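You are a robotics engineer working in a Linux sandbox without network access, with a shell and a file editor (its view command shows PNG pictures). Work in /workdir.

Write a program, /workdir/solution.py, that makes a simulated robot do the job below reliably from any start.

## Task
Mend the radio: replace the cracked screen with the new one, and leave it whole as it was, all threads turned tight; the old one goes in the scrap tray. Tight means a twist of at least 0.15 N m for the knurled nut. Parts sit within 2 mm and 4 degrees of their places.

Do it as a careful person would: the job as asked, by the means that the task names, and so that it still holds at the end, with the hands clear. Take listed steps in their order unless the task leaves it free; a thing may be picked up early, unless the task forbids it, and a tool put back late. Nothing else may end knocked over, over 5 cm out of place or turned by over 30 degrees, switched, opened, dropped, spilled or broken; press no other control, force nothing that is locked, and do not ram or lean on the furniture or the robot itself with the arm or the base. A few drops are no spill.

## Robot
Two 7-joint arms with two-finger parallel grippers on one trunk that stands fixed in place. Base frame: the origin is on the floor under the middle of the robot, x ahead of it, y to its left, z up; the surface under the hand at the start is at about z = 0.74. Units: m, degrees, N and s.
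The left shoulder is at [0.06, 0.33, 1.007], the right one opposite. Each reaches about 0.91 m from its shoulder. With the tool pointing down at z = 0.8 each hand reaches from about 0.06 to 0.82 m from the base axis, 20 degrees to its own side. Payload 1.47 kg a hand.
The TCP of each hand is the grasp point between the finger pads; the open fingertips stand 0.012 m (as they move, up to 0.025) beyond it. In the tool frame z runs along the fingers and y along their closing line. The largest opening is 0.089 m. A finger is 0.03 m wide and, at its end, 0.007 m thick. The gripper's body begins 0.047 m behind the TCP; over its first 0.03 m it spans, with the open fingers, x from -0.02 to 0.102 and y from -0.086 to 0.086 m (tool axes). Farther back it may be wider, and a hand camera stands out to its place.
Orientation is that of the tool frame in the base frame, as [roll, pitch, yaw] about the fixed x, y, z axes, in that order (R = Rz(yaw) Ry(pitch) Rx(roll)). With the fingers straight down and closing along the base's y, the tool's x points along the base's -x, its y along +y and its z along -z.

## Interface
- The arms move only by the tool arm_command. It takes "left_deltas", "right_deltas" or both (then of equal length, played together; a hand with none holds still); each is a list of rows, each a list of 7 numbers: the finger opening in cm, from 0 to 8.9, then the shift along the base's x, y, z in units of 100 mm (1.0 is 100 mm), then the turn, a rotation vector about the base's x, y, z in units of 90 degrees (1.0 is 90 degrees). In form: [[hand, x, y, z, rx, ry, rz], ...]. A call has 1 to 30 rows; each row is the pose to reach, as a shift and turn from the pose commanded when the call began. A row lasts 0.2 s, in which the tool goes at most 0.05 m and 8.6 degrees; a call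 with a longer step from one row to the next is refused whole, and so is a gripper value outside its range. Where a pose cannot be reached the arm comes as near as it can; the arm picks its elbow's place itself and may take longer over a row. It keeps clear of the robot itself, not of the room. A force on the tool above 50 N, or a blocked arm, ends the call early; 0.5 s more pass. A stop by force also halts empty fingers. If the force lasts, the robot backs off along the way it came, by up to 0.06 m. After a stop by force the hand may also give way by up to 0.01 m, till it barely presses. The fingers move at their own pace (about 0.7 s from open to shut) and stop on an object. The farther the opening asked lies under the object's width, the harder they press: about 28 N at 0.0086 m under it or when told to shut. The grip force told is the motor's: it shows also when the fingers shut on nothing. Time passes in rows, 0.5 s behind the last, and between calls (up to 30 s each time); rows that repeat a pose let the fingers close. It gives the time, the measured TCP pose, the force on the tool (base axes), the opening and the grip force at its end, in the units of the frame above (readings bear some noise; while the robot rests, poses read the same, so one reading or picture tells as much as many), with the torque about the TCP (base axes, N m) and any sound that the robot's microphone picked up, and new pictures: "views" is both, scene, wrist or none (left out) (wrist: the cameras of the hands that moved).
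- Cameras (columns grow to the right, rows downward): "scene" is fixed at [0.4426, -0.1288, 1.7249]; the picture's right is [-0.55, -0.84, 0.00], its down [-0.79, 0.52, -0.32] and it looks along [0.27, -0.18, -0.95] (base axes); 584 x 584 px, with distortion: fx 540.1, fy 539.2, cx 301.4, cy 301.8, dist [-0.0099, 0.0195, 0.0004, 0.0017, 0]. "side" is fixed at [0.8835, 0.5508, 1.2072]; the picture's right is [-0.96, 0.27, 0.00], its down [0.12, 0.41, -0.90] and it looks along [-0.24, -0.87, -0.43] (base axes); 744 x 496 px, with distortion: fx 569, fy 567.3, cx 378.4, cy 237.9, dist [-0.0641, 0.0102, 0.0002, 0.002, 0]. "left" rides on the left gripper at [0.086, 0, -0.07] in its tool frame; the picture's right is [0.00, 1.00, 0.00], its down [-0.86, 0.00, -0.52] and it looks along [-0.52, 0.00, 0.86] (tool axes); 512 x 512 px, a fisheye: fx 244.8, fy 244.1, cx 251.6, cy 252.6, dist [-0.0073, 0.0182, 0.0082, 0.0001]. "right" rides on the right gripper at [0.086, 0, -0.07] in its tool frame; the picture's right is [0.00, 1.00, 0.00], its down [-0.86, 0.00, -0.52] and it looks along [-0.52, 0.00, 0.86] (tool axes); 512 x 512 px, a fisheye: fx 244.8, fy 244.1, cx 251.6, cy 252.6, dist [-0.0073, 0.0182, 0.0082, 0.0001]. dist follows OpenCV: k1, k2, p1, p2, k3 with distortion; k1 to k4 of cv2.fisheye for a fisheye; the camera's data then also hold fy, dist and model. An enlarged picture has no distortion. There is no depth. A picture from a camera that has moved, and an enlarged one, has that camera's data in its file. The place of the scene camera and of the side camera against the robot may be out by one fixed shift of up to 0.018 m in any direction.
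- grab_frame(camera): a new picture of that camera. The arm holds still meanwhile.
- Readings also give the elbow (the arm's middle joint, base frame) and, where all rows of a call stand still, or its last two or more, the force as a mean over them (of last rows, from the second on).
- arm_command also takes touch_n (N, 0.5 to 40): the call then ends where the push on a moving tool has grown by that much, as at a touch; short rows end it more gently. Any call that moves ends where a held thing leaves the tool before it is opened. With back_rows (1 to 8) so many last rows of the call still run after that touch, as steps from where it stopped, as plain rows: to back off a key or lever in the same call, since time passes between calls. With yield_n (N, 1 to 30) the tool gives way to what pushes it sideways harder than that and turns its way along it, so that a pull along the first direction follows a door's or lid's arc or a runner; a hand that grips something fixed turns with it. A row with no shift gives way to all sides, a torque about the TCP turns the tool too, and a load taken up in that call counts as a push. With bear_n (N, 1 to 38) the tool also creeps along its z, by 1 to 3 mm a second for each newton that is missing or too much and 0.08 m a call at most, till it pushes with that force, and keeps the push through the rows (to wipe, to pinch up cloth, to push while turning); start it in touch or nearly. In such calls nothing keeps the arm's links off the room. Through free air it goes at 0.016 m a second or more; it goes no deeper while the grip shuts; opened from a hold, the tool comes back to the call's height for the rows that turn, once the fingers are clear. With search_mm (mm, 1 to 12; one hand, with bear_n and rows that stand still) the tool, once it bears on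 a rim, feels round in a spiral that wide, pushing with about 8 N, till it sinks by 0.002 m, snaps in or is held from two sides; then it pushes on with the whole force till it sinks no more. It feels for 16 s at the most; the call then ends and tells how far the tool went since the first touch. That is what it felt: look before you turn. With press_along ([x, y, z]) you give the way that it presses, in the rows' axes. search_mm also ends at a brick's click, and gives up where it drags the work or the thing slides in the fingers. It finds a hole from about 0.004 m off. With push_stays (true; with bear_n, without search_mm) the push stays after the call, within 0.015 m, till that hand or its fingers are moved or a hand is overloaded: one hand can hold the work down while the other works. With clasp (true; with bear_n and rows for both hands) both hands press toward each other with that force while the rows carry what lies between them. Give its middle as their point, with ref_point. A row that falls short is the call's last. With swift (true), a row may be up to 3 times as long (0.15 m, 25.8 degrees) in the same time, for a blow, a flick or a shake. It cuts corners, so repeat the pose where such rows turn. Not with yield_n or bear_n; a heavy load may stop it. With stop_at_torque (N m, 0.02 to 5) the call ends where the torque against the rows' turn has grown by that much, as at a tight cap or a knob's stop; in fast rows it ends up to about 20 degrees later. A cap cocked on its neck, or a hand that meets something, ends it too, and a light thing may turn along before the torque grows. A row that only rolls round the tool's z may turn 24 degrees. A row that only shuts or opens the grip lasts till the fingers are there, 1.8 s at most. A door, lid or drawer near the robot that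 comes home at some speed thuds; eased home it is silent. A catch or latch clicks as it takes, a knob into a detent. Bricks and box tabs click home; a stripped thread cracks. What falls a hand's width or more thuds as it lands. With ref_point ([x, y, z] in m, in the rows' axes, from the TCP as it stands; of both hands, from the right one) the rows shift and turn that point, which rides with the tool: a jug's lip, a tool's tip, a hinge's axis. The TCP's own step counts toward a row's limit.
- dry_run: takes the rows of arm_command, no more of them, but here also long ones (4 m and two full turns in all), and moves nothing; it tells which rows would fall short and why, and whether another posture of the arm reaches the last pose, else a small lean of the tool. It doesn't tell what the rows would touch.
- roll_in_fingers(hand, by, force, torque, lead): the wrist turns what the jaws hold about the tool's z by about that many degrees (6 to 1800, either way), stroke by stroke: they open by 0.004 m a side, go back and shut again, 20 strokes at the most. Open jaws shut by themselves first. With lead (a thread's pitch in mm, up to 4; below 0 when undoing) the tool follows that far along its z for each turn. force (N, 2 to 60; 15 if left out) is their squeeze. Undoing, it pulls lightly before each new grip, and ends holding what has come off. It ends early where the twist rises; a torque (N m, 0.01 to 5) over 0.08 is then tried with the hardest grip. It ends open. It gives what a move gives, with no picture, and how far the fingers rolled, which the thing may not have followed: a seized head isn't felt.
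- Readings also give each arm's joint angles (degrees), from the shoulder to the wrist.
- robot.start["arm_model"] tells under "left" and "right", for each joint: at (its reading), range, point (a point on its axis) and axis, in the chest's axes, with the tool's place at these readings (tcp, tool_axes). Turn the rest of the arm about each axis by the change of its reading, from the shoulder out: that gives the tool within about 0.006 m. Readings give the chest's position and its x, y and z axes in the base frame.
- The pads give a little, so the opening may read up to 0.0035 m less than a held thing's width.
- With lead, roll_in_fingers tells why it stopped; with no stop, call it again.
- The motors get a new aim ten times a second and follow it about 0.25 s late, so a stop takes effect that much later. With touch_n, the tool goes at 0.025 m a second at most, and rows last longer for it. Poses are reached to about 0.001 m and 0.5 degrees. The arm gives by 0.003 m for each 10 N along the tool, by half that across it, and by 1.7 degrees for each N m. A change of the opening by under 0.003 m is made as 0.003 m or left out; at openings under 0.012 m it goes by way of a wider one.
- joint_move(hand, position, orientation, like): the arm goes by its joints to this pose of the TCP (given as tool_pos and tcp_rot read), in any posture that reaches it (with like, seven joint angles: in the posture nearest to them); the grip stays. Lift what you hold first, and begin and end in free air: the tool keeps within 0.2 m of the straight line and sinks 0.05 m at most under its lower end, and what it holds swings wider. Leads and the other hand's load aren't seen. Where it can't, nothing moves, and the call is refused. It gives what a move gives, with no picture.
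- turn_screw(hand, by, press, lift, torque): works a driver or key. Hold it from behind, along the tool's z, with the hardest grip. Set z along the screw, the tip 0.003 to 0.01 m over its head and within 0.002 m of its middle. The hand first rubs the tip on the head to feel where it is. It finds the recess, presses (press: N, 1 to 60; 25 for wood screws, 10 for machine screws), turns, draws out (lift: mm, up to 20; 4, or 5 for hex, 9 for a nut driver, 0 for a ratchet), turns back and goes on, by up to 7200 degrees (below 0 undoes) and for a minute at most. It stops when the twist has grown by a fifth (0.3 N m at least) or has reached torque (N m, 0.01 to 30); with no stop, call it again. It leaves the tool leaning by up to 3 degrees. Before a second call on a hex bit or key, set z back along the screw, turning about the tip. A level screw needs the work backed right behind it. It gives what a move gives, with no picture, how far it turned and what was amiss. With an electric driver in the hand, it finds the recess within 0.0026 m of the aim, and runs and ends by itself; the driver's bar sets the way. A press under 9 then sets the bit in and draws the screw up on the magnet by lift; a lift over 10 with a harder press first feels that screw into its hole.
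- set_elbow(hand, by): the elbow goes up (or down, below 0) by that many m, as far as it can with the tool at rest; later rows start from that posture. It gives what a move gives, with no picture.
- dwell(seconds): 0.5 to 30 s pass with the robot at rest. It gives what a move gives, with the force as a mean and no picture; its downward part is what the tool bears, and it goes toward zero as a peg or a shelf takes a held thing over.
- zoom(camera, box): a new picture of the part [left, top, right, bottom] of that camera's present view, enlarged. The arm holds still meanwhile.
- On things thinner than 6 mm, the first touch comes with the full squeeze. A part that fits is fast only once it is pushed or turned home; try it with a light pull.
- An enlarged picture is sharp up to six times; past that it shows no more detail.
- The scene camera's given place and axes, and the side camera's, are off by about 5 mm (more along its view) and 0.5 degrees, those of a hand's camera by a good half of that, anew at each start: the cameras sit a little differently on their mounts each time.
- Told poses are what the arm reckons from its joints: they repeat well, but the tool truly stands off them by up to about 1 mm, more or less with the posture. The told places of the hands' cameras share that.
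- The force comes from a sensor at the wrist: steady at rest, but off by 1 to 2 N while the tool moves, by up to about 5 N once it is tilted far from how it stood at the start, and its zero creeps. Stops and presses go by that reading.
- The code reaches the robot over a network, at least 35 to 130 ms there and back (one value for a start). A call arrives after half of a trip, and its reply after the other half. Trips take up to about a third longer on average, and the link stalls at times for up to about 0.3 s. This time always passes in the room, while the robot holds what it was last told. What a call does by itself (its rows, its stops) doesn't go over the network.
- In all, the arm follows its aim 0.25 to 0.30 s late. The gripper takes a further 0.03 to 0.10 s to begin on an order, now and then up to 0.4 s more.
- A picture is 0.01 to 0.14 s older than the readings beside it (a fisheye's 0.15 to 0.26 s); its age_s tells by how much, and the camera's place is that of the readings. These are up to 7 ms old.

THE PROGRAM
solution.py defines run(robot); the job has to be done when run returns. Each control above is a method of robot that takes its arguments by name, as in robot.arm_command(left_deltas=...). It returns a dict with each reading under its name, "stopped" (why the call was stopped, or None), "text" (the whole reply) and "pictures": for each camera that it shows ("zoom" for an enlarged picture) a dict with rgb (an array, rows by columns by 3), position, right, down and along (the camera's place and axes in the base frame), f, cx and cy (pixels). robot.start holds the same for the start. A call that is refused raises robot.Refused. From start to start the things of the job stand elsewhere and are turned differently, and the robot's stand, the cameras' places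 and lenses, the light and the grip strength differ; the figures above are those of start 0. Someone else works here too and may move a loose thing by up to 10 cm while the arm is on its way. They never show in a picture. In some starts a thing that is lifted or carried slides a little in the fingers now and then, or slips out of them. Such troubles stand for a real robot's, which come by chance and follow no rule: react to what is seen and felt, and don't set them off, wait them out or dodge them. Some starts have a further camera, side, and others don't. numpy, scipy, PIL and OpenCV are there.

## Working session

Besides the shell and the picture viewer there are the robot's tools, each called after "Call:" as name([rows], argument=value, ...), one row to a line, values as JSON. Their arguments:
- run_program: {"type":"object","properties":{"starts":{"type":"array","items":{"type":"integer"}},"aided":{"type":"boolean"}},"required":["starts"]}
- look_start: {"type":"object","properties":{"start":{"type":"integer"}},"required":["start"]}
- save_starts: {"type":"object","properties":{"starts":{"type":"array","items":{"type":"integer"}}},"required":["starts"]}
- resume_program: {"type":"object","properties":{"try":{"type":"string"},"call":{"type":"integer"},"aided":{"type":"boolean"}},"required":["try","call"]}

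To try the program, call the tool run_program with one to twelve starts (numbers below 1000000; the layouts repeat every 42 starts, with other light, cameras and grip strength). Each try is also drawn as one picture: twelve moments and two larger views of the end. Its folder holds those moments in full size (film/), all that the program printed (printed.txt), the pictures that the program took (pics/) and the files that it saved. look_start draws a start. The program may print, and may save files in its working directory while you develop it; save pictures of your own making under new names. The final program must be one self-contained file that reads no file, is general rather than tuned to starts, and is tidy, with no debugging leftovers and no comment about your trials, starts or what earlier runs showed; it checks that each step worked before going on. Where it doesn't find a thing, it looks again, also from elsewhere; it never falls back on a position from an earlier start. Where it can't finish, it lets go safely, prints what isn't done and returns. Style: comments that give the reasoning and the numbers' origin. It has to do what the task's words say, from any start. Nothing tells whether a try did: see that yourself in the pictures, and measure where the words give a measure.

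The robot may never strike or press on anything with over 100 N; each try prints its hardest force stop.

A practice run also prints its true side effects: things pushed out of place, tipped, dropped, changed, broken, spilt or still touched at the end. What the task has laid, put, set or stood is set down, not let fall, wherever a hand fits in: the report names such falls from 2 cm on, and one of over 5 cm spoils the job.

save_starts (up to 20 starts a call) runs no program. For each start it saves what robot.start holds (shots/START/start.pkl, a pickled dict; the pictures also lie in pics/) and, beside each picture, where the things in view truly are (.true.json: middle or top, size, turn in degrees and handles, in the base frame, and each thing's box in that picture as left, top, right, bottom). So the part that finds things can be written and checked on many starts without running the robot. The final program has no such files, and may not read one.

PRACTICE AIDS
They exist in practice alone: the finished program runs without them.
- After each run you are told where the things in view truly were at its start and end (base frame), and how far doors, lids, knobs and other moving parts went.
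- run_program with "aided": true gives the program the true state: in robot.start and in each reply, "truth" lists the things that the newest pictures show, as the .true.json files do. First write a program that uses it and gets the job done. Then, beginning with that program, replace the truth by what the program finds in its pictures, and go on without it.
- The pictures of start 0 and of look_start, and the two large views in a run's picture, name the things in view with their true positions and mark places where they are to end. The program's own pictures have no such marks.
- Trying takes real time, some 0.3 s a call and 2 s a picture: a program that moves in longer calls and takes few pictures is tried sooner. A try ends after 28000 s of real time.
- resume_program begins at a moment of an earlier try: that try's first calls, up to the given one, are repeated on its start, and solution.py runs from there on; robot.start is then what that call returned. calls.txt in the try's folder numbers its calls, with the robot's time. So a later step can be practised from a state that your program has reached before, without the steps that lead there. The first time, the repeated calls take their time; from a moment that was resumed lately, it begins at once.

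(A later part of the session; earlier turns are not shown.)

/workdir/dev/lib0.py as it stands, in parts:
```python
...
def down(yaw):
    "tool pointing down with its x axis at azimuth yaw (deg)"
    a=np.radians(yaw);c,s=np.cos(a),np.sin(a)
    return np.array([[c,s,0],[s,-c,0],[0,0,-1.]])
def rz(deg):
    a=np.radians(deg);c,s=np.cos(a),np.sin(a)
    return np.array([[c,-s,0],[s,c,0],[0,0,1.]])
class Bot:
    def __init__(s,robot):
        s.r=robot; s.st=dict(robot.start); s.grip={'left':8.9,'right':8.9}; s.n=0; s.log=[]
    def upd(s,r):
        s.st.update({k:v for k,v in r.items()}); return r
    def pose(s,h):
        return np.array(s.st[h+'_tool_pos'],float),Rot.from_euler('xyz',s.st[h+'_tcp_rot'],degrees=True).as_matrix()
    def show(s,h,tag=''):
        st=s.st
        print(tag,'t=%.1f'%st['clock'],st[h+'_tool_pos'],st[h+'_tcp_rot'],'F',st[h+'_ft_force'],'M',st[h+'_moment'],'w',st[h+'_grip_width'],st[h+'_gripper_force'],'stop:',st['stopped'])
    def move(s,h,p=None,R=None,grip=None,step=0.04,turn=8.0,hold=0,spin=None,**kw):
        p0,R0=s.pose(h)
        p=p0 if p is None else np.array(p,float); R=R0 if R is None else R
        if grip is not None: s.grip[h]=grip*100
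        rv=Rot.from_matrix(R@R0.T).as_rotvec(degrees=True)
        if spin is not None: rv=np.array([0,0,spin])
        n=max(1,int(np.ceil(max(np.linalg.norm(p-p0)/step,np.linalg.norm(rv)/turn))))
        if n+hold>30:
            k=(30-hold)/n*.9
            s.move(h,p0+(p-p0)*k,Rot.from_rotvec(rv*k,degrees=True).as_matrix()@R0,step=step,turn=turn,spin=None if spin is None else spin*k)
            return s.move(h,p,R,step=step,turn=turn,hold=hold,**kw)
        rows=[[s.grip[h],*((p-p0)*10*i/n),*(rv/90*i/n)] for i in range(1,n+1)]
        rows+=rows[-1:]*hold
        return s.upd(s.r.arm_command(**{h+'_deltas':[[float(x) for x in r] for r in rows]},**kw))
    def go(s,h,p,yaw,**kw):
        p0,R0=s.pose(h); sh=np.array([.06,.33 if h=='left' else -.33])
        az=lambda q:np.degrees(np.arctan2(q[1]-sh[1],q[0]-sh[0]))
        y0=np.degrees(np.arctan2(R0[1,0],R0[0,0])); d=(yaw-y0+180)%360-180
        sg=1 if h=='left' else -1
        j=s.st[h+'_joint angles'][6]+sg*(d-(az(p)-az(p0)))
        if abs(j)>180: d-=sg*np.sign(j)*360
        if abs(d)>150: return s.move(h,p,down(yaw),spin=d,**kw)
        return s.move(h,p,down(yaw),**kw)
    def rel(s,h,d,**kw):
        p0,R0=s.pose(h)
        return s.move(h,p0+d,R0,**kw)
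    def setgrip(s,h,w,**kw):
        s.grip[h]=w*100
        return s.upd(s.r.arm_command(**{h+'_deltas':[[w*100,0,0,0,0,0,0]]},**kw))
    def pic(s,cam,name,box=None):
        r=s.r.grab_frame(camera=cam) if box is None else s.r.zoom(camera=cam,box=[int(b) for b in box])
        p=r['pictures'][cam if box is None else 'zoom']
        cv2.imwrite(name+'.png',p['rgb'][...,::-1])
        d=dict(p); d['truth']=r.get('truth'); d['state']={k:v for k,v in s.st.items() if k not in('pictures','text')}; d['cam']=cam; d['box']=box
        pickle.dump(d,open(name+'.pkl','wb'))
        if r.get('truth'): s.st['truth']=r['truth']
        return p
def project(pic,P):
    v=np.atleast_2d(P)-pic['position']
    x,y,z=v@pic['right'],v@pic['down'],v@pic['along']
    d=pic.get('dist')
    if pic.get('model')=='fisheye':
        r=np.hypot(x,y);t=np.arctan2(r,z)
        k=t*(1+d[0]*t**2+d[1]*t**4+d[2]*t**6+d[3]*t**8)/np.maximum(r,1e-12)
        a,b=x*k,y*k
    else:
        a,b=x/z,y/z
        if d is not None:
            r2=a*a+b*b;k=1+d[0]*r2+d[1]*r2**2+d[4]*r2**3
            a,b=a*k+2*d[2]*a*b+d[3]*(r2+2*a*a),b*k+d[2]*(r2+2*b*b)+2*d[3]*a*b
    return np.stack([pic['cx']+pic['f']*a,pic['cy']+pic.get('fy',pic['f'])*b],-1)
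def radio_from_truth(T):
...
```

```bash
cd /workdir; d=$(ls -d runs/* | tail -1); cat $d/printed.txt
```

```text
 (0, 0, 0) (0, 0, 0) -> [-0.1  0.  -0.1] [ 0.   0.  -0.2] [-50.7, 14.3, 57.8, 120.2, -15.1, 53.3, -11.3]
 (0, 0, 0) (0, 0, 0) -> [0.  0.  0.1] [ 0.  -0.1 -0. ] [-50.7, 14.3, 57.8, 120.2, -15.1, 53.3, -11.3]
 (0.2, 0, 0) (0, 0, 0) -> [ 0.   0.  -0.1] [0. 0. 0.] [-50.7, 14.3, 57.8, 120.2, -15.1, 53.3, -11.3]
 (0.2, 0, 0) (0, 0, 0) -> [0. 0. 0.] [0. 0. 0.] [-50.7, 14.3, 57.8, 120.2, -15.1, 53.3, -11.3]
 (0.2, 0, 0) (0, 0, 0) -> [0.  0.  0.1] [0. 0. 0.] [-50.7, 14.3, 57.8, 120.2, -15.1, 53.3, -11.3]
 (0.2, 0, 0) (0, 0, 0) -> [ 0.   0.  -0.1] [0. 0. 0.] [-50.7, 14.3, 57.8, 120.2, -15.1, 53.3, -11.3]
 (0.2, 0, 0) (0, 0, 0) -> [0. 0. 0.] [-0.   0.1  0. ] [-50.7, 14.3, 57.8, 120.2, -15.1, 53.3, -11.3]
 (0.2, 0, 0) (0, 0, 0) -> [1.5 0.4 0.3] [ 0.  -0.1 -0. ] [-50.4, 14.7, 57.6, 119.9, -15.5, 53.4, -11.0]
 (-0.2, 0, 0) (0, 0, 0) -> [ 0.   0.  -0.1] [-0.   0.1  0. ] [-50.4, 14.7, 57.6, 119.9, -15.4, 53.4, -11.0]
 (-0.2, 0, 0) (0, 0, 0) -> [-1.5 -0.7 -0.1] [ 0.  -0.1 -0. ] [-50.7, 14.3, 57.7, 120.2, -15.1, 53.3, -11.3]
 (-0.2, 0, 0) (0, 0, 0) -> [0.  0.1 0. ] [-0.   0.1  0. ] [-50.6, 14.3, 57.7, 120.2, -15.1, 53.3, -11.3]
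 (-0.2, 0, 0) (0, 0, 0) -> [0. 0. 0.] [0. 0. 0.] [-50.6, 14.3, 57.7, 120.2, -15.1, 53.3, -11.3]
 (-0.2, 0, 0) (0, 0, 0) -> [0. 0. 0.] [0. 0. 0.] [-50.6, 14.3, 57.7, 120.2, -15.1, 53.3, -11.3]
 (-0.2, 0, 0) (0, 0, 0) -> [0. 0. 0.] [0. 0. 0.] [-50.6, 14.3, 57.7, 120.2, -15.1, 53.3, -11.3]
 (-0.2, 0, 0) (0, 0, 0) -> [0. 0. 0.] [0. 0. 0.] [-50.6, 14.3, 57.7, 120.2, -15.1, 53.3, -11.3]
 (-0.2, 0, 0) (0, 0, 0) -> [0. 0. 0.] [0. 0. 0.] [-50.6, 14.3, 57.7, 120.2, -15.1, 53.3, -11.3]
 (0, 0.3, 0) (0, 0, 0) -> [-1.   0.7  0.1] [ 0.  -0.1 -0. ] [-50.7, 14.1, 57.8, 120.4, -14.9, 53.2, -11.3]
 (0, 0.3, 0) (0, 0, 0) -> [ 0.1  0.1 -0.1] [0. 0. 0.] [-50.7, 14.1, 57.8, 120.4, -14.9, 53.2, -11.3]
 (0, 0.3, 0) (0, 0, 0) -> [0. 0. 0.] [-0.   0.1  0. ] [-50.7, 14.1, 57.8, 120.4, -14.9, 53.2, -11.3]
 (0, 0.3, 0) (0, 0, 0) -> [0.8 0.9 0. ] [0. 0. 0.] [-50.5, 14.3, 57.8, 120.3, -15.1, 53.3, -11.1]
 (0, -0.3, 0) (0, 0, 0) -> [0.  0.  0.1] [ 0.  -0.1 -0. ] [-50.5, 14.3, 57.8, 120.3, -15.1, 53.2, -11.2]
 (0, -0.3, 0) (0, 0, 0) -> [-0.8 -1.1 -0.1] [0. 0. 0.] [-50.7, 14.1, 57.8, 120.4, -14.9, 53.2, -11.4]
 (0, -0.3, 0) (0, 0, 0) -> [0.  0.1 0. ] [0. 0. 0.] [-50.7, 14.1, 57.8, 120.4, -14.9, 53.2, -11.4]
 (0, -0.3, 0) (0, 0, 0) -> [0. 0. 0.] [-0.   0.1  0. ] [-50.7, 14.1, 57.8, 120.4, -14.9, 53.2, -11.4]
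 (0, -0.3, 0) (0, 0, 0) -> [0. 0. 0.] [0. 0. 0.] [-50.7, 14.1, 57.8, 120.4, -14.9, 53.2, -11.4]
 (2, 0, 0) (0, 0, 0) -> [ 1.7 -1.2 -0.1] [0. 0. 0.] [-50.5, 14.5, 57.5, 120.0, -15.3, 53.4, -11.3]
 (2, 0, 0) (0, 0, 0) -> [ 2.9 -0.3  0.2] [ 0.  -0.1 -0. ] [-50.0, 15.1, 57.2, 119.4, -15.8, 53.6, -10.9]
 (2, 0, 0) (0, 0, 0) -> [ 1.3  0.2 -0.1] [0. 0. 0.] [-49.7, 15.5, 57.0, 119.0, -16.1, 53.7, -10.7]
 (-2, 0, 0) (0, 0, 0) -> [-1.7  0.1 -0.1] [-0.   0.1  0. ] [-50.0, 15.1, 57.2, 119.5, -15.8, 53.6, -11.0]
 (-2, 0, 0) (0, 0, 0) -> [-2.4  0.4  0. ] [0. 0. 0.] [-50.4, 14.5, 57.5, 120.0, -15.2, 53.3, -11.3]
 (-2, 0, 0) (0, 0, 0) -> [-1.6 -0.3  0.2] [ 0.  -0.1 -0. ] [-50.6, 14.1, 57.6, 120.4, -14.9, 53.2, -11.5]
 (0, 0, -5) (0, 0, 0) -> [ 0.6  0.2 -5.3] [-0.   0.1  0. ] [-50.1, 14.8, 57.1, 120.6, -15.7, 52.5, -11.0]
 (0, 0, -5) (0, 0, 0) -> [-0.9  0.2 -5.4] [0. 0. 0.] [-49.7, 15.3, 56.7, 121.1, -16.3, 51.8, -10.4]
 (0, 0, -5) (0, 0, 0) -> [ 0.1  0.1 -5.5] [0. 0. 0.] [-49.2, 16.0, 56.1, 121.3, -17.1, 51.2, -9.9]
 (0, 0, -5) (0, 0, 0) -> [ 0.3  0.5 -3.9] [ 0.  -0.1 -0. ] [-48.8, 16.5, 55.7, 121.6, -17.7, 50.5, -9.5]
 (0, 0, 5) (0, 0, 0) -> [ 0.4 -0.9  4.8] [0. 0. 0.] [-49.1, 15.9, 56.0, 121.2, -17.0, 51.2, -10.0]
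 (0, 0, 5) (0, 0, 0) -> [-0.5  0.4  5. ] [-0.1 -0.   0. ] [-49.5, 15.2, 56.5, 121.1, -16.2, 51.7, -10.6]
 (0, 0, -5) (0, 0, 0) -> [-0.3  0.1 -4.8] [ 0.   0.1 -0. ] [-49.1, 15.8, 56.0, 121.3, -16.8, 51.2, -10.1]
 (0, 0, -5) (0, 0, 0) -> [ 0.4  0.  -5.4] [0. 0. 0.] [-48.5, 16.5, 55.4, 121.6, -17.6, 50.5, -9.5]
 (0, 0, -5) (0, 0, 0) -> [ 0.  -0.3 -5.5] [0. 0. 0.] [-48.0, 17.2, 54.8, 121.8, -18.4, 49.9, -9.0]
 (0, 0, -5) (0, 0, 0) -> [ 0.2 -0.2 -4.4] [0. 0. 0.] [-47.6, 17.7, 54.4, 122.0, -19.1, 49.3, -8.6]
 (0.3, 0, -3) (0, 0, 0) -> [-0.2  0.2 -3. ] [0. 0. 0.] [-47.3, 18.1, 54.0, 122.2, -19.5, 48.9, -8.3]
 (0.3, 0, -3) (0, 0, 0) -> [ 0.1  0.1 -3. ] [0. 0. 0.] [-48.4, 19.2, 55.3, 122.2, -21.0, 48.8, -7.2]
 (0.3, 0, -3) (0, 0, 0) -> [ 0.3  0.1 -3.2] [0. 0. 0.] [-48.0, 19.6, 54.8, 122.3, -21.5, 48.4, -6.9]
 (0, -0.3, -3) (0, 0, 0) -> [ 0.3 -0.2 -3.3] [0. 0. 0.] [-47.7, 20.0, 54.4, 122.4, -22.0, 48.1, -6.5]
 (0, -0.3, -3) (0, 0, 0) -> [-0.1 -0.1 -2.1] [0. 0. 0.] [-47.4, 20.3, 54.2, 122.5, -22.3, 47.8, -6.3]
 (0, -0.3, -3) (0, 0, 0) -> [ 0.4 -1.3 -3.3] [0. 0. 0.] [-47.2, 20.8, 53.7, 122.5, -22.9, 47.4, -6.1]
 (0, 0, -3) (0, 0.3, 0) -> [-0.6  0.8 -3.5] [0. 0. 0.] [-46.8, 21.1, 53.3, 122.8, -23.3, 47.0, -5.8]
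 (0, 0, -3) (0, 0.3, 0) -> [ 0.1  0.  -3.2] [0. 0. 0.] [-46.5, 21.5, 52.9, 122.8, -23.7, 46.6, -5.4]
 (0, 0, -3) (0, 0.3, 0) -> [ 0.1 -0.5 -2.3] [-0.1  0.6 -0. ] [-45.8, 22.3, 52.3, 122.2, -24.2, 47.4, -5.1]
 t=59.0 [0.5418, -0.2942, 0.8331] [-179.7, 0.9, 26.8] F [0.1, 0.4, 0.0] M [-0.07, 0.01, 0.0] w 0.0396 0.0 stop: None
```

```bash
cd /workdir; python3 - <<'E'
s=open('dev/lib0.py').read()
a=s.index('class Bot'); z=s.index('def project')
new='''class Bot:
    def __init__(s,robot):
        s.r=robot; s.st=dict(robot.start); s.grip={h:min(8.9,s.st[h+'_grip_width']*100) for h in('left','right')}
        s.cmd={h:s.pose(h) for h in('left','right')}
    def upd(s,r):
        s.st.update({k:v for k,v in r.items()}); return r
    def pose(s,h):
        return np.array(s.st[h+'_tool_pos'],float),Rot.from_euler('xyz',s.st[h+'_tcp_rot'],degrees=True).as_matrix()
    def show(s,h,tag=''):
        st=s.st
        print(tag,'t=%.1f'%st['clock'],st[h+'_tool_pos'],st[h+'_tcp_rot'],'F',st[h+'_ft_force'],'M',st[h+'_moment'],'w',st[h+'_grip_width'],st[h+'_gripper_force'],'j7',st[h+'_joint angles'][6],'|',' / '.join(l for l in st['text'].split('chest axes')[1].split('\\n')[1:])[:300])
    def rows(s,h,rows,**kw):
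        p0,R0=s.cmd[h]
        r=s.upd(s.r.arm_command(**{h+'_deltas':[[float(g),*[float(x)*10 for x in d],*[float(x)/90 for x in rv]] for g,d,rv in rows]},**kw))
        g,d,rv=rows[-1]; d=np.array(d,float); rv=np.array(rv,float)
        p,R=s.pose(h)
        if r['stopped']:
            if np.linalg.norm(d)>0: d=d*((p-p0)@d)/(d@d)
            if np.linalg.norm(rv)>0:
                u=rv/np.linalg.norm(rv); rv=u*(Rot.from_matrix(R@R0.T).as_rotvec(degrees=True)@u)
        s.cmd[h]=(p0+d,Rot.from_rotvec(rv,degrees=True).as_matrix()@R0); s.grip[h]=g
        if 'bear_n' in kw: s.cmd[h]=(p,s.cmd[h][1])
        return r
    def move(s,h,p=None,R=None,grip=None,step=0.04,turn=8.0,hold=0,spin=None,**kw):
        p0,R0=s.cmd[h]
        p=p0 if p is None else np.array(p,float); R=R0 if R is None else R
        if grip is not None: s.grip[h]=grip*100
        rv=Rot.from_matrix(R@R0.T).as_rotvec(degrees=True)
        if spin is not None: rv=np.array([0,0,spin])
        n=max(1,int(np.ceil(max(np.linalg.norm(p-p0)/step,np.linalg.norm(rv)/turn))))
        if n+hold>30:
            k=(30-hold)/n*.9
            r=s.move(h,p0+(p-p0)*k,Rot.from_rotvec(rv*k,degrees=True).as_matrix()@R0,step=step,turn=turn,spin=None if spin is None else spin*k,**kw)
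            if r['stopped']: return r
            return s.move(h,p,R,step=step,turn=turn,hold=hold,**kw)
        rows=[(s.grip[h],(p-p0)*i/n,rv*i/n) for i in range(1,n+1)]
        return s.rows(h,rows+rows[-1:]*hold,**kw)
    def go(s,h,p,yaw,**kw):
        p0,R0=s.cmd[h]; sh=np.array([.06,.33 if h=='left' else -.33])
        az=lambda q:np.degrees(np.arctan2(q[1]-sh[1],q[0]-sh[0]))
        y0=np.degrees(np.arctan2(R0[1,0],R0[0,0])); d=(yaw-y0+180)%360-180
        sg=1 if h=='left' else -1
        j=s.st[h+'_joint angles'][6]+sg*(d-(az(p)-az(p0)))
        if abs(j)>180: d-=sg*np.sign(j)*360
        if abs(d)>150:
            s.move(h,p,rz(d)@R0,spin=d,**kw)
        return s.move(h,p,down(yaw),**kw)
    def rel(s,h,d,**kw):
        p0,R0=s.cmd[h]
        return s.move(h,p0+d,R0,**kw)
    def roll(s,h,deg,per=24,hold=0,**kw):
        "counter-clockwise seen from above"
        z=-s.cmd[h][1][:,2]; n=int(np.ceil(abs(deg)/(per-.1)))
        rows=[(s.grip[h],[0,0,0],z*deg*i/n) for i in range(1,n+1)]
        return s.rows(h,rows+rows[-1:]*hold,**kw)
    def setgrip(s,h,w,**kw):
        return s.rows(h,[(w*100,[0,0,0],[0,0,0])],**kw)
    def pic(s,cam,name,box=None):
        r=s.r.grab_frame(camera=cam) if box is None else s.r.zoom(camera=cam,box=[int(b) for b in box])
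        p=r['pictures'][cam if box is None else 'zoom']
        cv2.imwrite(name+'.png',p['rgb'][...,::-1])
        d=dict(p); d['truth']=r.get('truth'); d['state']={k:v for k,v in s.st.items() if k not in('pictures','text')}; d['cam']=cam; d['box']=box
        pickle.dump(d,open(name+'.pkl','wb'))
        if r.get('truth'): s.st['truth']=r['truth']
        return p
    def truth(s,*names):
        print('   truth',[(t['name'],t['centre'],t['yaw'],t['tilt']) for t in s.st['truth'] if t['name'] in names])
'''
open('dev/lib0.py','w').write(s[:a]+new+s[z:])
E
cat > dev/e4.py <<'E'
def run(robot):
    b=Bot(robot); h='right'
    c,yaw=radio_from_truth(robot.start['truth']); R=rz(yaw)
    park=[np.array([.46,-.22,.74]),np.array([.46,-.15,.74])]
    for k,sx in enumerate((-1,1)):
        b.pic('scene','s%d'%k)
        n=np.array(sorted([t for t in b.st['truth'] if t['name']=='knurled nut' and t['centre'][2]>.77],key=lambda t:np.linalg.norm(np.array(t['centre'])-(c+R@[sx*.064,-.05,0])))[0]['centre']); n[2]=.74
        b.go(h,n+[0,0,.11],yaw+90,grip=0.04); b.show(h,'above')
        b.roll(h,b.st['right_joint angles'][6]-150); b.show(h,'wound')
        b.move(h,n+[0,0,.070],step=.02)
        for i in range(10):
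            b.setgrip(h,.01); b.show(h,'grip')
            b.roll(h,300); b.show(h,'turned')
            if i>=5:
                b.rel(h,[0,0,.003],hold=3); b.show(h,'pull')
                if i>=7 and b.st['right_ft_force'][2]>-1.2: break
                b.rel(h,[0,0,-.003]);
            b.setgrip(h,.036)
            b.roll(h,-300); b.rel(h,[0,0,.0008]); b.show(h,'back')
        b.rel(h,[0,0,.03],hold=3); b.show(h,'lifted'); b.pic(h,'n%d'%k,[176,200,336,360]); b.truth('knurled nut','radio body')
        b.go(h,park[k]+[0,0,.11],27)
        b.move(h,park[k]+[0,0,.04]); b.show(h,'low')
        b.move(h,park[k]+[0,0,.02],step=.003,touch_n=3); b.show(h,'down')
        b.setgrip(h,.04); b.pic(h,'p%d'%k,[176,200,336,360]); b.truth('knurled nut','radio body')
        b.rel(h,[0,0,.1])
E
cat dev/lib0.py dev/e4.py > solution.py
```

```text
(no output)
```

Call:
run_program(starts=[0], aided=true)

```text
start 0: the program ran to its end; ended at 197 s after 109 calls; force stops 0; side effects: none; picture: runs/010_start0/film.png
truly, at the start (base frame, m): radio body middle [0.633, -0.318, 0.773], turned -63.0 degrees; new screen middle [0.694, -0.12, 0.749], turned -157.0 degrees; screen frame middle [0.574, -0.348, 0.775], turned -63.0 degrees; face plate middle [0.615, -0.327, 0.783], turned -63.0 degrees; knurled nut middle [0.541, -0.293, 0.789], turned -63.0 degrees; knurled nut middle [0.6, -0.407, 0.789], turned -63.0 degrees; cracked screen middle [0.574, -0.348, 0.77], turned -63.0 degrees; scrap top [0.789, 0.009, 0.744], turned -90.0 degrees; scrap tray middle [0.789, 0.009, 0.752], turned -90.0 degrees
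truly, at the end (base frame, m): radio body middle [0.632, -0.317, 0.773], turned -63.0 degrees; new screen middle [0.694, -0.12, 0.749], turned -157.0 degrees; screen frame middle [0.574, -0.347, 0.775], turned -63.0 degrees; face plate middle [0.614, -0.326, 0.783], turned -63.0 degrees; knurled nut middle [0.46, -0.219, 0.747], turned 28.0 degrees; knurled nut middle [0.46, -0.149, 0.747], turned 21.0 degrees; cracked screen middle [0.574, -0.347, 0.77], turned -63.0 degrees; scrap top [0.789, 0.009, 0.744], turned -90.0 degrees; scrap tray middle [0.789, 0.009, 0.752], turned -90.0 degrees
ned t=150.2 [0.5991, -0.4065, 0.8141] [-179.9, 0.1, 164.2] F [-2.6, -0.3, 1.9] M [0.0, 0.14, -0.01] w 0.0248 28.3 j7 -136.0 | 
back t=155.5 [0.5991, -0.4059, 0.8137] [179.9, 0.0, -136.1] F [0.3, 0.3, 0.0] M [-0.04, 0.04, 0.0] w 0.0355 0.1 j7 138.3 | 
grip t=156.6 [0.5992, -0.4061, 0.8138] [-180.0, 0.0, -136.1] F [0.8, 0.0, 0.0] M [-0.04, 0.03, 0.01] w 0.0248 28.2 j7 138.3 | 
turned t=159.9 [0.5989, -0.4066, 0.8147] [180.0, 0.1, 164.3] F [-2.2, -0.7, 1.4] M [0.0, 0.11, -0.02] w 0.0248 27.7 j7 -136.0 | 
pull t=161.3 [0.5995, -0.4064, 0.8154] [-179.8, 0.2, 164.0] F [-0.1, -1.6, -3.7] M [-0.1, 0.09, 0.03] w 0.0248 27.9 j7 -135.7 | 
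back t=167.5 [0.5995, -0.4062, 0.815] [-180.0, 0.1, -136.0] F [0.5, 0.2, 0.0] M [-0.03, 0.06, 0.0] w 0.0359 0.1 j7 138.5 | 
grip t=168.8 [0.599, -0.4062, 0.8153] [-180.0, 0.1, -136.0] F [-0.4, 0.3, 2.6] M [-0.09, 0.05, 0.0] w 0.0237 27.3 j7 138.5 | 
turned t=172.1 [0.5988, -0.4062, 0.8161] [-179.9, 0.0, 163.7] F [-1.2, -1.1, 3.4] M [-0.05, 0.07, -0.02] w 0.0237 27.5 j7 -135.6 | 
pull t=173.5 [0.599, -0.4061, 0.8165] [-179.8, 0.0, 163.7] F [-0.3, -2.1, -3.6] M [-0.12, 0.07, 0.03] w 0.0237 27.2 j7 -135.6 | 
back t=179.6 [0.5993, -0.4062, 0.8147] [179.9, 0.1, -136.0] F [0.3, 0.1, -0.1] M [-0.01, 0.04, 0.01] w 0.0359 0.1 j7 138.6 | 
grip t=180.6 [0.5991, -0.4064, 0.8153] [180.0, 0.1, -136.1] F [0.2, -0.3, 0.1] M [-0.05, 0.06, 0.0] w 0.0248 28.0 j7 138.6 | 
turned t=183.9 [0.5989, -0.406, 0.8154] [179.9, 0.0, 163.9] F [0.6, -0.1, 0.1] M [-0.01, 0.11, 0.01] w 0.0248 27.5 j7 -135.8 | 
pull t=185.4 [0.5987, -0.406, 0.8188] [179.9, 0.1, 164.0] F [0.4, 0.3, 0.0] M [-0.04, 0.05, 0.0] w 0.0248 27.6 j7 -135.9 | 
lifted t=186.8 [0.5992, -0.4061, 0.8485] [179.9, 0.1, 164.0] F [0.5, 0.3, 0.2] M [-0.05, 0.08, 0.0] w 0.0248 28.2 j7 -137.2 | 
   truth [('radio body', [0.632, -0.317, 0.773], -63.0, 0), ('knurled nut', [0.46, -0.219, 0.747], 28.0, 0), ('knurled nut', [0.6, -0.406, 0.828], 175.0, 0)]
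low t=192.3 [0.4598, -0.1493, 0.7803] [180.0, 0.0, 27.1] F [0.4, 0.5, -0.1] M [-0.06, 0.05, 0.01] w 0.0244 27.7 j7 23.3 | 
down t=194.2 [0.4601, -0.1497, 0.7676] [180.0, 0.1, 27.1] F [0.4, 0.0, 0.5] M [-0.06, 0.06, 0.0] w 0.0244 27.9 j7 24.9 | stopped in row 6 (right hand): the force on the tool changed by as much as was asked; the commanded pose now lies on the row's line, as far along as the tool got
   truth [('radio body', [0.632, -0.317, 0.773], -63.0, 0), ('knurled nut', [0.46, -0.219, 0.747], 28.0, 0), ('knurled nut', [0.46, -0.149, 0.747], 21.0, 0)]
```

```bash
cd /workdir; d=$(ls -d runs/* | tail -1); head -45 $d/printed.txt; tail -1 $d/calls.txt
```

```text
above t=6.9 [0.5414, -0.2929, 0.85] [180.0, 0.3, 26.9] F [0.2, 0.1, 0.0] M [-0.02, 0.02, 0.01] w 0.0396 0.1 j7 -4.7 | 
wound t=9.0 [0.541, -0.2926, 0.8498] [-179.9, 0.0, -127.7] F [-0.4, 0.1, -0.1] M [-0.02, -0.05, 0.0] w 0.0396 0.2 j7 139.4 | 
grip t=11.2 [0.5416, -0.2928, 0.8106] [-179.9, -0.1, -127.7] F [0.8, -0.8, 0.0] M [0.0, -0.01, -0.01] w 0.0244 28.5 j7 143.3 | 
turned t=14.5 [0.5415, -0.2934, 0.8111] [-179.9, 0.1, 172.5] F [-2.0, -0.2, 1.1] M [-0.09, 0.04, -0.02] w 0.0244 28.2 j7 -128.2 | 
back t=19.7 [0.5408, -0.2925, 0.811] [179.9, 0.1, -127.7] F [0.0, 0.1, -0.2] M [-0.01, -0.01, 0.0] w 0.0363 0.1 j7 143.0 | 
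grip t=21.0 [0.5412, -0.2928, 0.8112] [180.0, 0.1, -127.7] F [-0.4, 0.1, -0.1] M [0.01, -0.01, 0.0] w 0.0244 27.7 j7 143.0 | 
turned t=24.3 [0.5404, -0.2933, 0.8117] [-179.9, 0.0, 172.5] F [-3.9, -1.3, 1.8] M [0.02, 0.0, -0.01] w 0.0241 28.0 j7 -128.2 | 
back t=29.9 [0.541, -0.2931, 0.8118] [-179.8, 0.2, -127.8] F [0.0, 0.5, -0.1] M [-0.07, -0.01, 0.0] w 0.0359 0.0 j7 143.2 | 
grip t=31.0 [0.5407, -0.2929, 0.8119] [-179.9, 0.2, -127.8] F [-1.2, 1.0, 0.2] M [-0.01, 0.02, 0.0] w 0.0248 27.9 j7 143.2 | 
turned t=34.2 [0.5403, -0.2933, 0.8126] [-179.8, -0.1, 172.4] F [-5.1, -0.5, 2.4] M [-0.09, 0.08, -0.02] w 0.0248 27.9 j7 -128.2 | 
back t=39.8 [0.5415, -0.2929, 0.8127] [180.0, 0.1, -127.9] F [0.2, 0.1, 0.0] M [-0.02, 0.03, 0.0] w 0.0359 0.0 j7 143.2 | 
grip t=40.9 [0.5412, -0.2927, 0.8127] [179.9, 0.0, -127.8] F [-1.1, 0.7, 0.4] M [-0.02, 0.02, -0.01] w 0.0248 28.3 j7 143.2 | 
turned t=44.2 [0.5411, -0.2934, 0.8134] [-179.8, 0.0, 172.5] F [-2.9, -1.2, 2.7] M [-0.03, 0.07, -0.02] w 0.0248 27.4 j7 -128.3 | 
back t=49.4 [0.5408, -0.2925, 0.8134] [180.0, 0.0, -127.9] F [0.0, 0.1, 0.0] M [-0.02, 0.0, 0.0] w 0.0355 0.0 j7 143.1 | 
grip t=50.4 [0.5416, -0.2923, 0.8137] [179.9, 0.0, -127.8] F [-1.1, 2.0, 0.7] M [0.0, 0.03, 0.02] w 0.0241 27.6 j7 143.0 | 
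turned t=53.7 [0.5414, -0.2937, 0.814] [-179.9, 0.0, 172.5] F [-1.1, -0.5, 3.0] M [-0.08, -0.02, 0.02] w 0.0241 28.3 j7 -128.5 | 
back t=58.9 [0.5414, -0.2933, 0.8145] [179.8, 0.2, -127.4] F [0.0, 0.3, 0.0] M [-0.04, 0.0, 0.0] w 0.0359 0.0 j7 142.1 | 
grip t=60.1 [0.5409, -0.2933, 0.8143] [179.8, 0.0, -127.6] F [-1.6, 0.5, -0.1] M [-0.04, 0.04, 0.01] w 0.0248 27.7 j7 142.4 | 
turned t=63.4 [0.5404, -0.2932, 0.8149] [-179.8, -0.1, 172.8] F [-5.7, -1.3, 2.5] M [-0.03, 0.05, -0.03] w 0.0248 27.9 j7 -128.7 | 
pull t=64.9 [0.5411, -0.2925, 0.8156] [-179.9, -0.3, 172.7] F [-2.3, 1.5, -3.9] M [0.04, 0.07, 0.02] w 0.0248 27.2 j7 -128.7 | 
back t=71.5 [0.541, -0.2933, 0.8147] [-180.0, 0.2, -127.6] F [0.1, 0.4, -0.1] M [-0.06, 0.01, 0.0] w 0.0359 0.0 j7 142.7 | 
grip t=72.8 [0.5407, -0.2931, 0.8147] [-180.0, 0.1, -127.6] F [-1.1, 1.4, 0.2] M [-0.05, 0.05, 0.0] w 0.0248 27.6 j7 142.7 | 
turned t=76.1 [0.539, -0.2936, 0.8152] [-179.9, -0.2, 172.5] F [-5.9, 1.2, 1.6] M [-0.05, 0.08, -0.03] w 0.0248 27.9 j7 -128.9 | 
pull t=77.5 [0.5395, -0.293, 0.8156] [-179.8, -0.3, 172.5] F [-3.3, 2.3, -2.6] M [-0.1, 0.11, -0.01] w 0.0248 27.8 j7 -128.9 | 
back t=84.0 [0.5417, -0.2927, 0.8159] [179.9, 0.2, -127.8] F [0.1, 0.4, 0.0] M [-0.06, 0.01, -0.01] w 0.0355 0.1 j7 141.6 | 
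grip t=85.1 [0.5412, -0.2922, 0.816] [179.8, 0.2, -127.7] F [-1.6, 1.8, 0.4] M [-0.03, 0.06, 0.01] w 0.0241 28.0 j7 141.5 | 
turned t=88.5 [0.5413, -0.2926, 0.816] [179.9, 0.0, 172.2] F [0.0, 0.2, 0.3] M [-0.04, 0.0, 0.01] w 0.0241 27.7 j7 -128.9 | 
pull t=89.9 [0.5413, -0.293, 0.818] [179.8, 0.0, 172.2] F [0.2, 0.3, 0.0] M [-0.05, 0.02, 0.01] w 0.0241 27.9 j7 -129.1 | 
lifted t=91.4 [0.541, -0.2925, 0.8488] [179.8, 0.0, 172.2] F [0.0, 0.3, 0.0] M [-0.05, 0.0, 0.0] w 0.0241 27.9 j7 -130.4 | 
   truth [('radio body', [0.632, -0.317, 0.773], -63.0, 0), ('knurled nut', [0.541, -0.292, 0.827], 173.0, 0), ('knurled nut', [0.599, -0.406, 0.789], -63.0, 0)]
low t=97.2 [0.4603, -0.2194, 0.7806] [179.8, 0.0, 27.1] F [-0.1, 0.5, 0.2] M [-0.07, -0.02, 0.0] w 0.0241 27.9 j7 12.1 | 
down t=99.1 [0.4601, -0.2197, 0.7683] [179.8, 0.0, 27.0] F [-0.1, 0.2, 1.5] M [-0.07, 0.04, 0.01] w 0.0241 27.9 j7 14.2 | stopped in row 6 (right hand): the force on the tool changed by as much as was asked; the commanded pose now lies on the row's line, as far along as the tool got
   truth [('radio body', [0.632, -0.317, 0.773], -63.0, 0), ('knurled nut', [0.46, -0.219, 0.747], 28.0, 0), ('knurled nut', [0.599, -0.406, 0.789], -63.0, 0)]
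above t=103.7 [0.5996, -0.4054, 0.8495] [-179.9, 0.0, 27.2] F [0.4, 0.6, 0.4] M [-0.08, 0.03, -0.01] w 0.04 0.0 j7 -13.1 | 
wound t=105.7 [0.5998, -0.4057, 0.8502] [180.0, 0.1, -136.4] F [0.2, 0.5, 0.0] M [-0.07, 0.02, 0.0] w 0.04 0.0 j7 137.1 | 
grip t=108.1 [0.5992, -0.4063, 0.8101] [-179.9, 0.1, -136.1] F [1.2, 0.0, 0.3] M [-0.08, 0.0, -0.03] w 0.0241 27.7 j7 138.1 | 
turned t=111.4 [0.5988, -0.4065, 0.8109] [-179.8, 0.1, 164.1] F [-2.9, -0.8, 1.7] M [-0.12, 0.22, 0.01] w 0.0237 27.9 j7 -135.9 | 
back t=117.0 [0.5991, -0.4061, 0.8109] [179.9, 0.2, -135.9] F [0.2, 0.4, 0.0] M [-0.06, 0.01, 0.0] w 0.0359 0.1 j7 138.1 | 
grip t=118.3 [0.5992, -0.4063, 0.8109] [180.0, 0.2, -135.9] F [0.6, 0.0, 0.0] M [-0.1, -0.01, 0.0] w 0.0248 28.1 j7 138.2 | 
turned t=121.5 [0.599, -0.4064, 0.8116] [-179.8, 0.2, 164.0] F [-3.0, -0.2, 1.6] M [-0.08, 0.1, 0.01] w 0.0248 27.6 j7 -135.9 | 
back t=126.7 [0.5993, -0.4063, 0.8117] [179.9, -0.1, -136.1] F [0.3, 0.4, 0.0] M [-0.06, 0.03, 0.0] w 0.0355 0.1 j7 138.6 | 
grip t=127.8 [0.599, -0.4062, 0.8118] [179.8, -0.2, -136.1] F [-1.2, 0.7, 0.5] M [-0.05, 0.05, 0.0] w 0.0248 27.6 j7 138.5 | 
turned t=131.1 [0.5989, -0.4065, 0.8124] [-180.0, -0.1, 164.1] F [-2.8, 0.5, 1.4] M [-0.05, 0.11, -0.03] w 0.0248 28.3 j7 -136.1 | 
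back t=136.3 [0.5993, -0.4057, 0.8126] [179.8, 0.1, -135.9] F [0.1, 0.4, 0.2] M [-0.06, 0.01, 0.0] w 0.0355 0.1 j7 138.3 | 
grip t=137.3 [0.5994, -0.4058, 0.8126] [179.9, 0.1, -135.9] F [0.2, 0.1, 0.3] M [-0.04, 0.0, 0.0] w 0.0237 27.7 j7 138.3 | 
109 196.8 s arm_command
```

```bash
cd /workdir; cat > dev/ortho.py <<'E'
import sys; sys.path.insert(0,'/workdir/dev')
from lib0 import *
def load(f): return pickle.load(open(f,'rb'))
def ortho(pic,c,yaw,z,xr,yr,res=0.0002,grid=True,gain=1.6):
    xs=np.arange(xr[0],xr[1],res); ys=np.arange(yr[1],yr[0],-res)
    X,Y=np.meshgrid(xs,ys); P=np.stack([X.ravel(),Y.ravel(),0*X.ravel()],1)@rz(yaw).T+[c[0],c[1],z]
    uv=project(pic,P).reshape(*X.shape,2).astype(np.float32)
    im=cv2.remap(pic['rgb'],uv[...,0],uv[...,1],cv2.INTER_CUBIC)
    im=(255*np.clip(im/255.*gain,0,1)**.75).astype(np.uint8)[...,::-1].copy()
    if grid:
        for x in np.arange(np.ceil(xr[0]*100),xr[1]*100):
            u=int(round((x/100-xr[0])/res)); im[::4,min(u,im.shape[1]-1)]=(0,255,255); cv2.putText(im,'%d'%(x*10),(u+2,12),0,.4,(0,255,255))
        for y in np.arange(np.ceil(yr[0]*100),yr[1]*100):
            v=int(round((yr[1]-y/100)/res)); im[min(v,im.shape[0]-1),::4]=(0,255,255); cv2.putText(im,'%d'%(y*10),(2,v-2),0,.4,(0,255,255))
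    return im
E
python3 -c "
import sys; sys.path.insert(0,'dev')
from ortho import *
ims=[ortho(load(f'runs/006_start0/{n}.pkl'),[.6151,-.3272],-63,.782,(-.095,.095),(-.085,.085),.00022) for n in ('a1','b1','b0','b2')]
cv2.imwrite('v/m.png',np.vstack([np.hstack(ims[:2]),np.hstack(ims[2:])]))"
```

```text
(no output)
```

View /workdir/v/m.png

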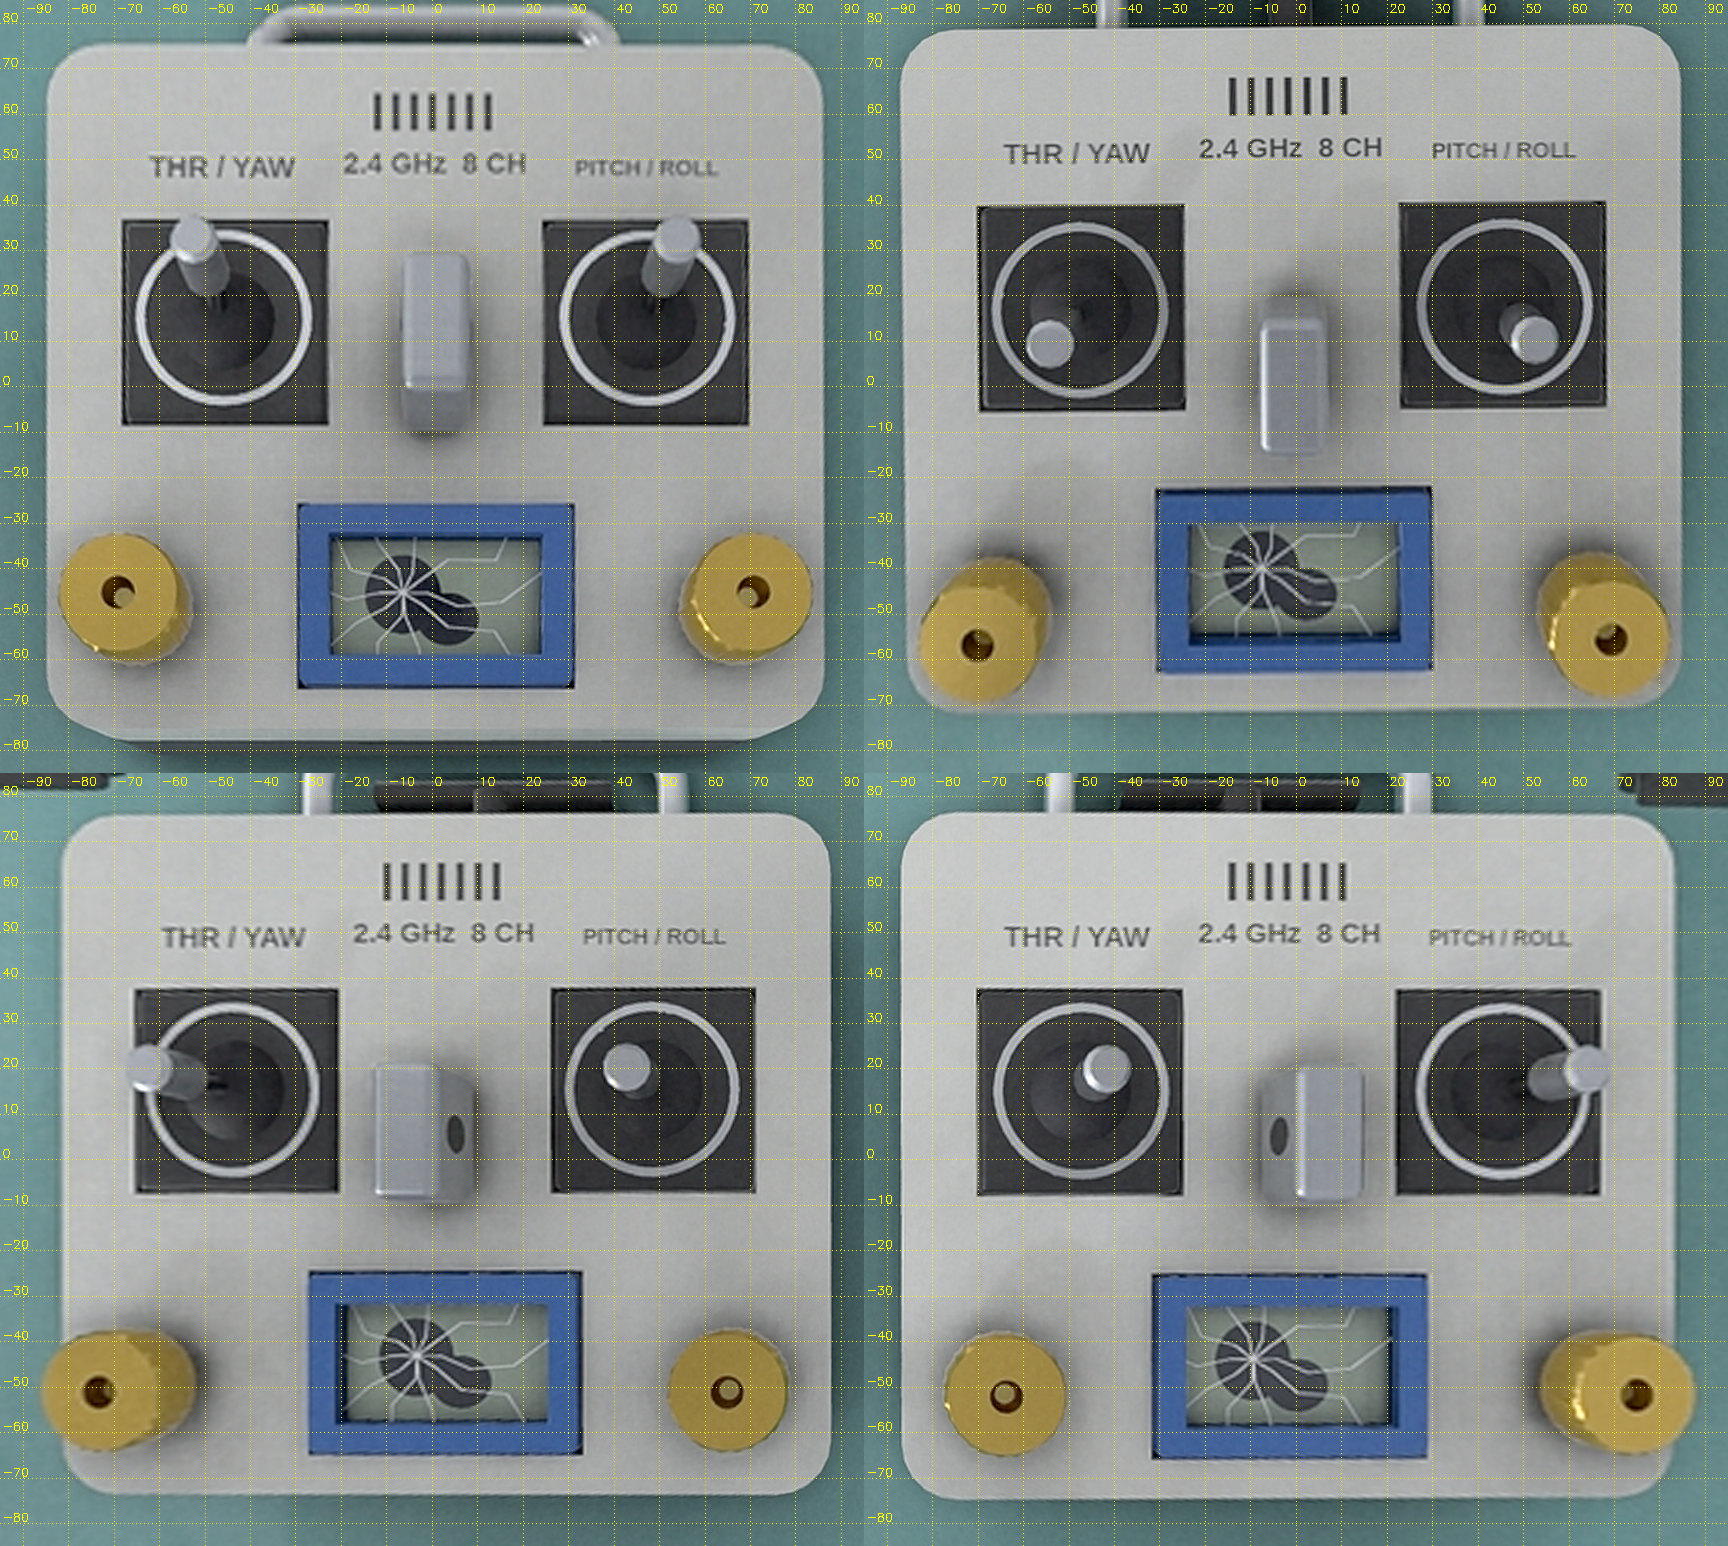

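```bash
cd /workdir; cat > dev/e5.py <<'E'
def run(robot):
    b=Bot(robot); h='right'
    b.pic('scene','s0')
    T={t['name']:t for t in b.st['truth']}
    yaw=-63; R=rz(yaw); c=np.array([.6143,-.3264,.74])
    def views(tag,ctr,hh=.13,yaws=(0,90,180,270),box=[128,60,384,316]):
        for k,d in enumerate(yaws):
            b.go(h,ctr+[0,0,hh],yaw-90+d+10); b.pic(h,tag+str(k),box)
    views('A',c+R@[0,-.02,0],.15)
    lug=c+R@[0,.004,0]
    b.go(h,lug+[0,0,.11],yaw+90,grip=.035)
    b.move(h,lug+[0,0,.070],step=.02); b.show(h,'at lug'); b.pic(h,'pl0')
    b.setgrip(h,0); b.show(h,'grip')
    for k in range(4):
        b.rel(h,[0,0,.004],hold=2); b.show(h,'lift')
    b.rel(h,[0,0,.04],step=.01,hold=2); b.show(h,'lifted'); b.pic(h,'pl1'); b.pic('side','pl2',[330,130,490,290]); b.truth('face plate','radio body','screen frame')
    pk=np.array([.53,-.57,.74])
    b.move(h,pk+[0,0,.126]); b.move(h,pk+[0,0,.055],step=.02)
    b.move(h,pk+[0,0,.035],step=.003,touch_n=3); b.show(h,'down'); b.setgrip(h,.035); b.pic(h,'pl3'); b.truth('face plate','radio body','screen frame')
    b.rel(h,[0,0,.09])
    views('B',pk,.13,(270,180,90))
    views('C',c+R@[0,-.02,0],.14)
    fr=c+R@[0,-.046,0]
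    b.go(h,fr+[0,0,.11],yaw+180,grip=.062); b.pic(h,'fr0',[156,150,356,350])
    b.move(h,fr+[0,0,.052],step=.02); b.show(h,'at frame'); b.pic(h,'fr1',[146,170,366,390])
    b.setgrip(h,0); b.show(h,'grip')
    for k in range(4):
        b.rel(h,[0,0,.004],hold=2); b.show(h,'lift')
    b.rel(h,[0,0,.04],step=.01,hold=2); b.show(h,'lifted'); b.pic(h,'fr2',[146,170,366,390]); b.truth('cracked screen','radio body','screen frame')
    pk=np.array([.56,-.15,.74])
    b.move(h,pk+[0,0,.11]); b.move(h,pk+[0,0,.04],step=.02)
    b.move(h,pk+[0,0,.015],step=.003,touch_n=3); b.show(h,'down'); b.setgrip(h,.062); b.truth('face plate','radio body','screen frame')
    b.rel(h,[0,0,.07])
    views('D',pk,.08,(270,180,90),[176,150,336,310])
    views('E',fr,.11,(90,180,270),[156,130,356,330])
    b.go(h,fr+[0,0,.11],yaw+180,grip=.05)
    b.move(h,fr+[0,0,.053],step=.02); b.show(h,'at screen'); b.pic(h,'sc1',[146,170,366,390])
    b.setgrip(h,0); b.show(h,'grip')
    for k in range(4):
        b.rel(h,[0,0,.003],hold=2); b.show(h,'lift')
    b.rel(h,[0,0,.04],step=.01,hold=2); b.show(h,'lifted'); b.pic(h,'sc2',[146,170,366,390]); b.truth('cracked screen','radio body','screen frame')
    pk=np.array([.56,-.04,.74])
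    b.move(h,pk+[0,0,.11]); b.move(h,pk+[0,0,.045],step=.02)
    b.move(h,pk+[0,0,.015],step=.003,touch_n=3); b.show(h,'down'); b.setgrip(h,.062); b.truth('cracked screen','radio body','screen frame')
    b.rel(h,[0,0,.07])
    views('F',fr,.11,(270,180,90,0),[156,130,356,330])
    views('G',c+R@[0,-.02,0],.14)
E
cat dev/lib0.py dev/e5.py > solution.py
```

```text
(no output)
```

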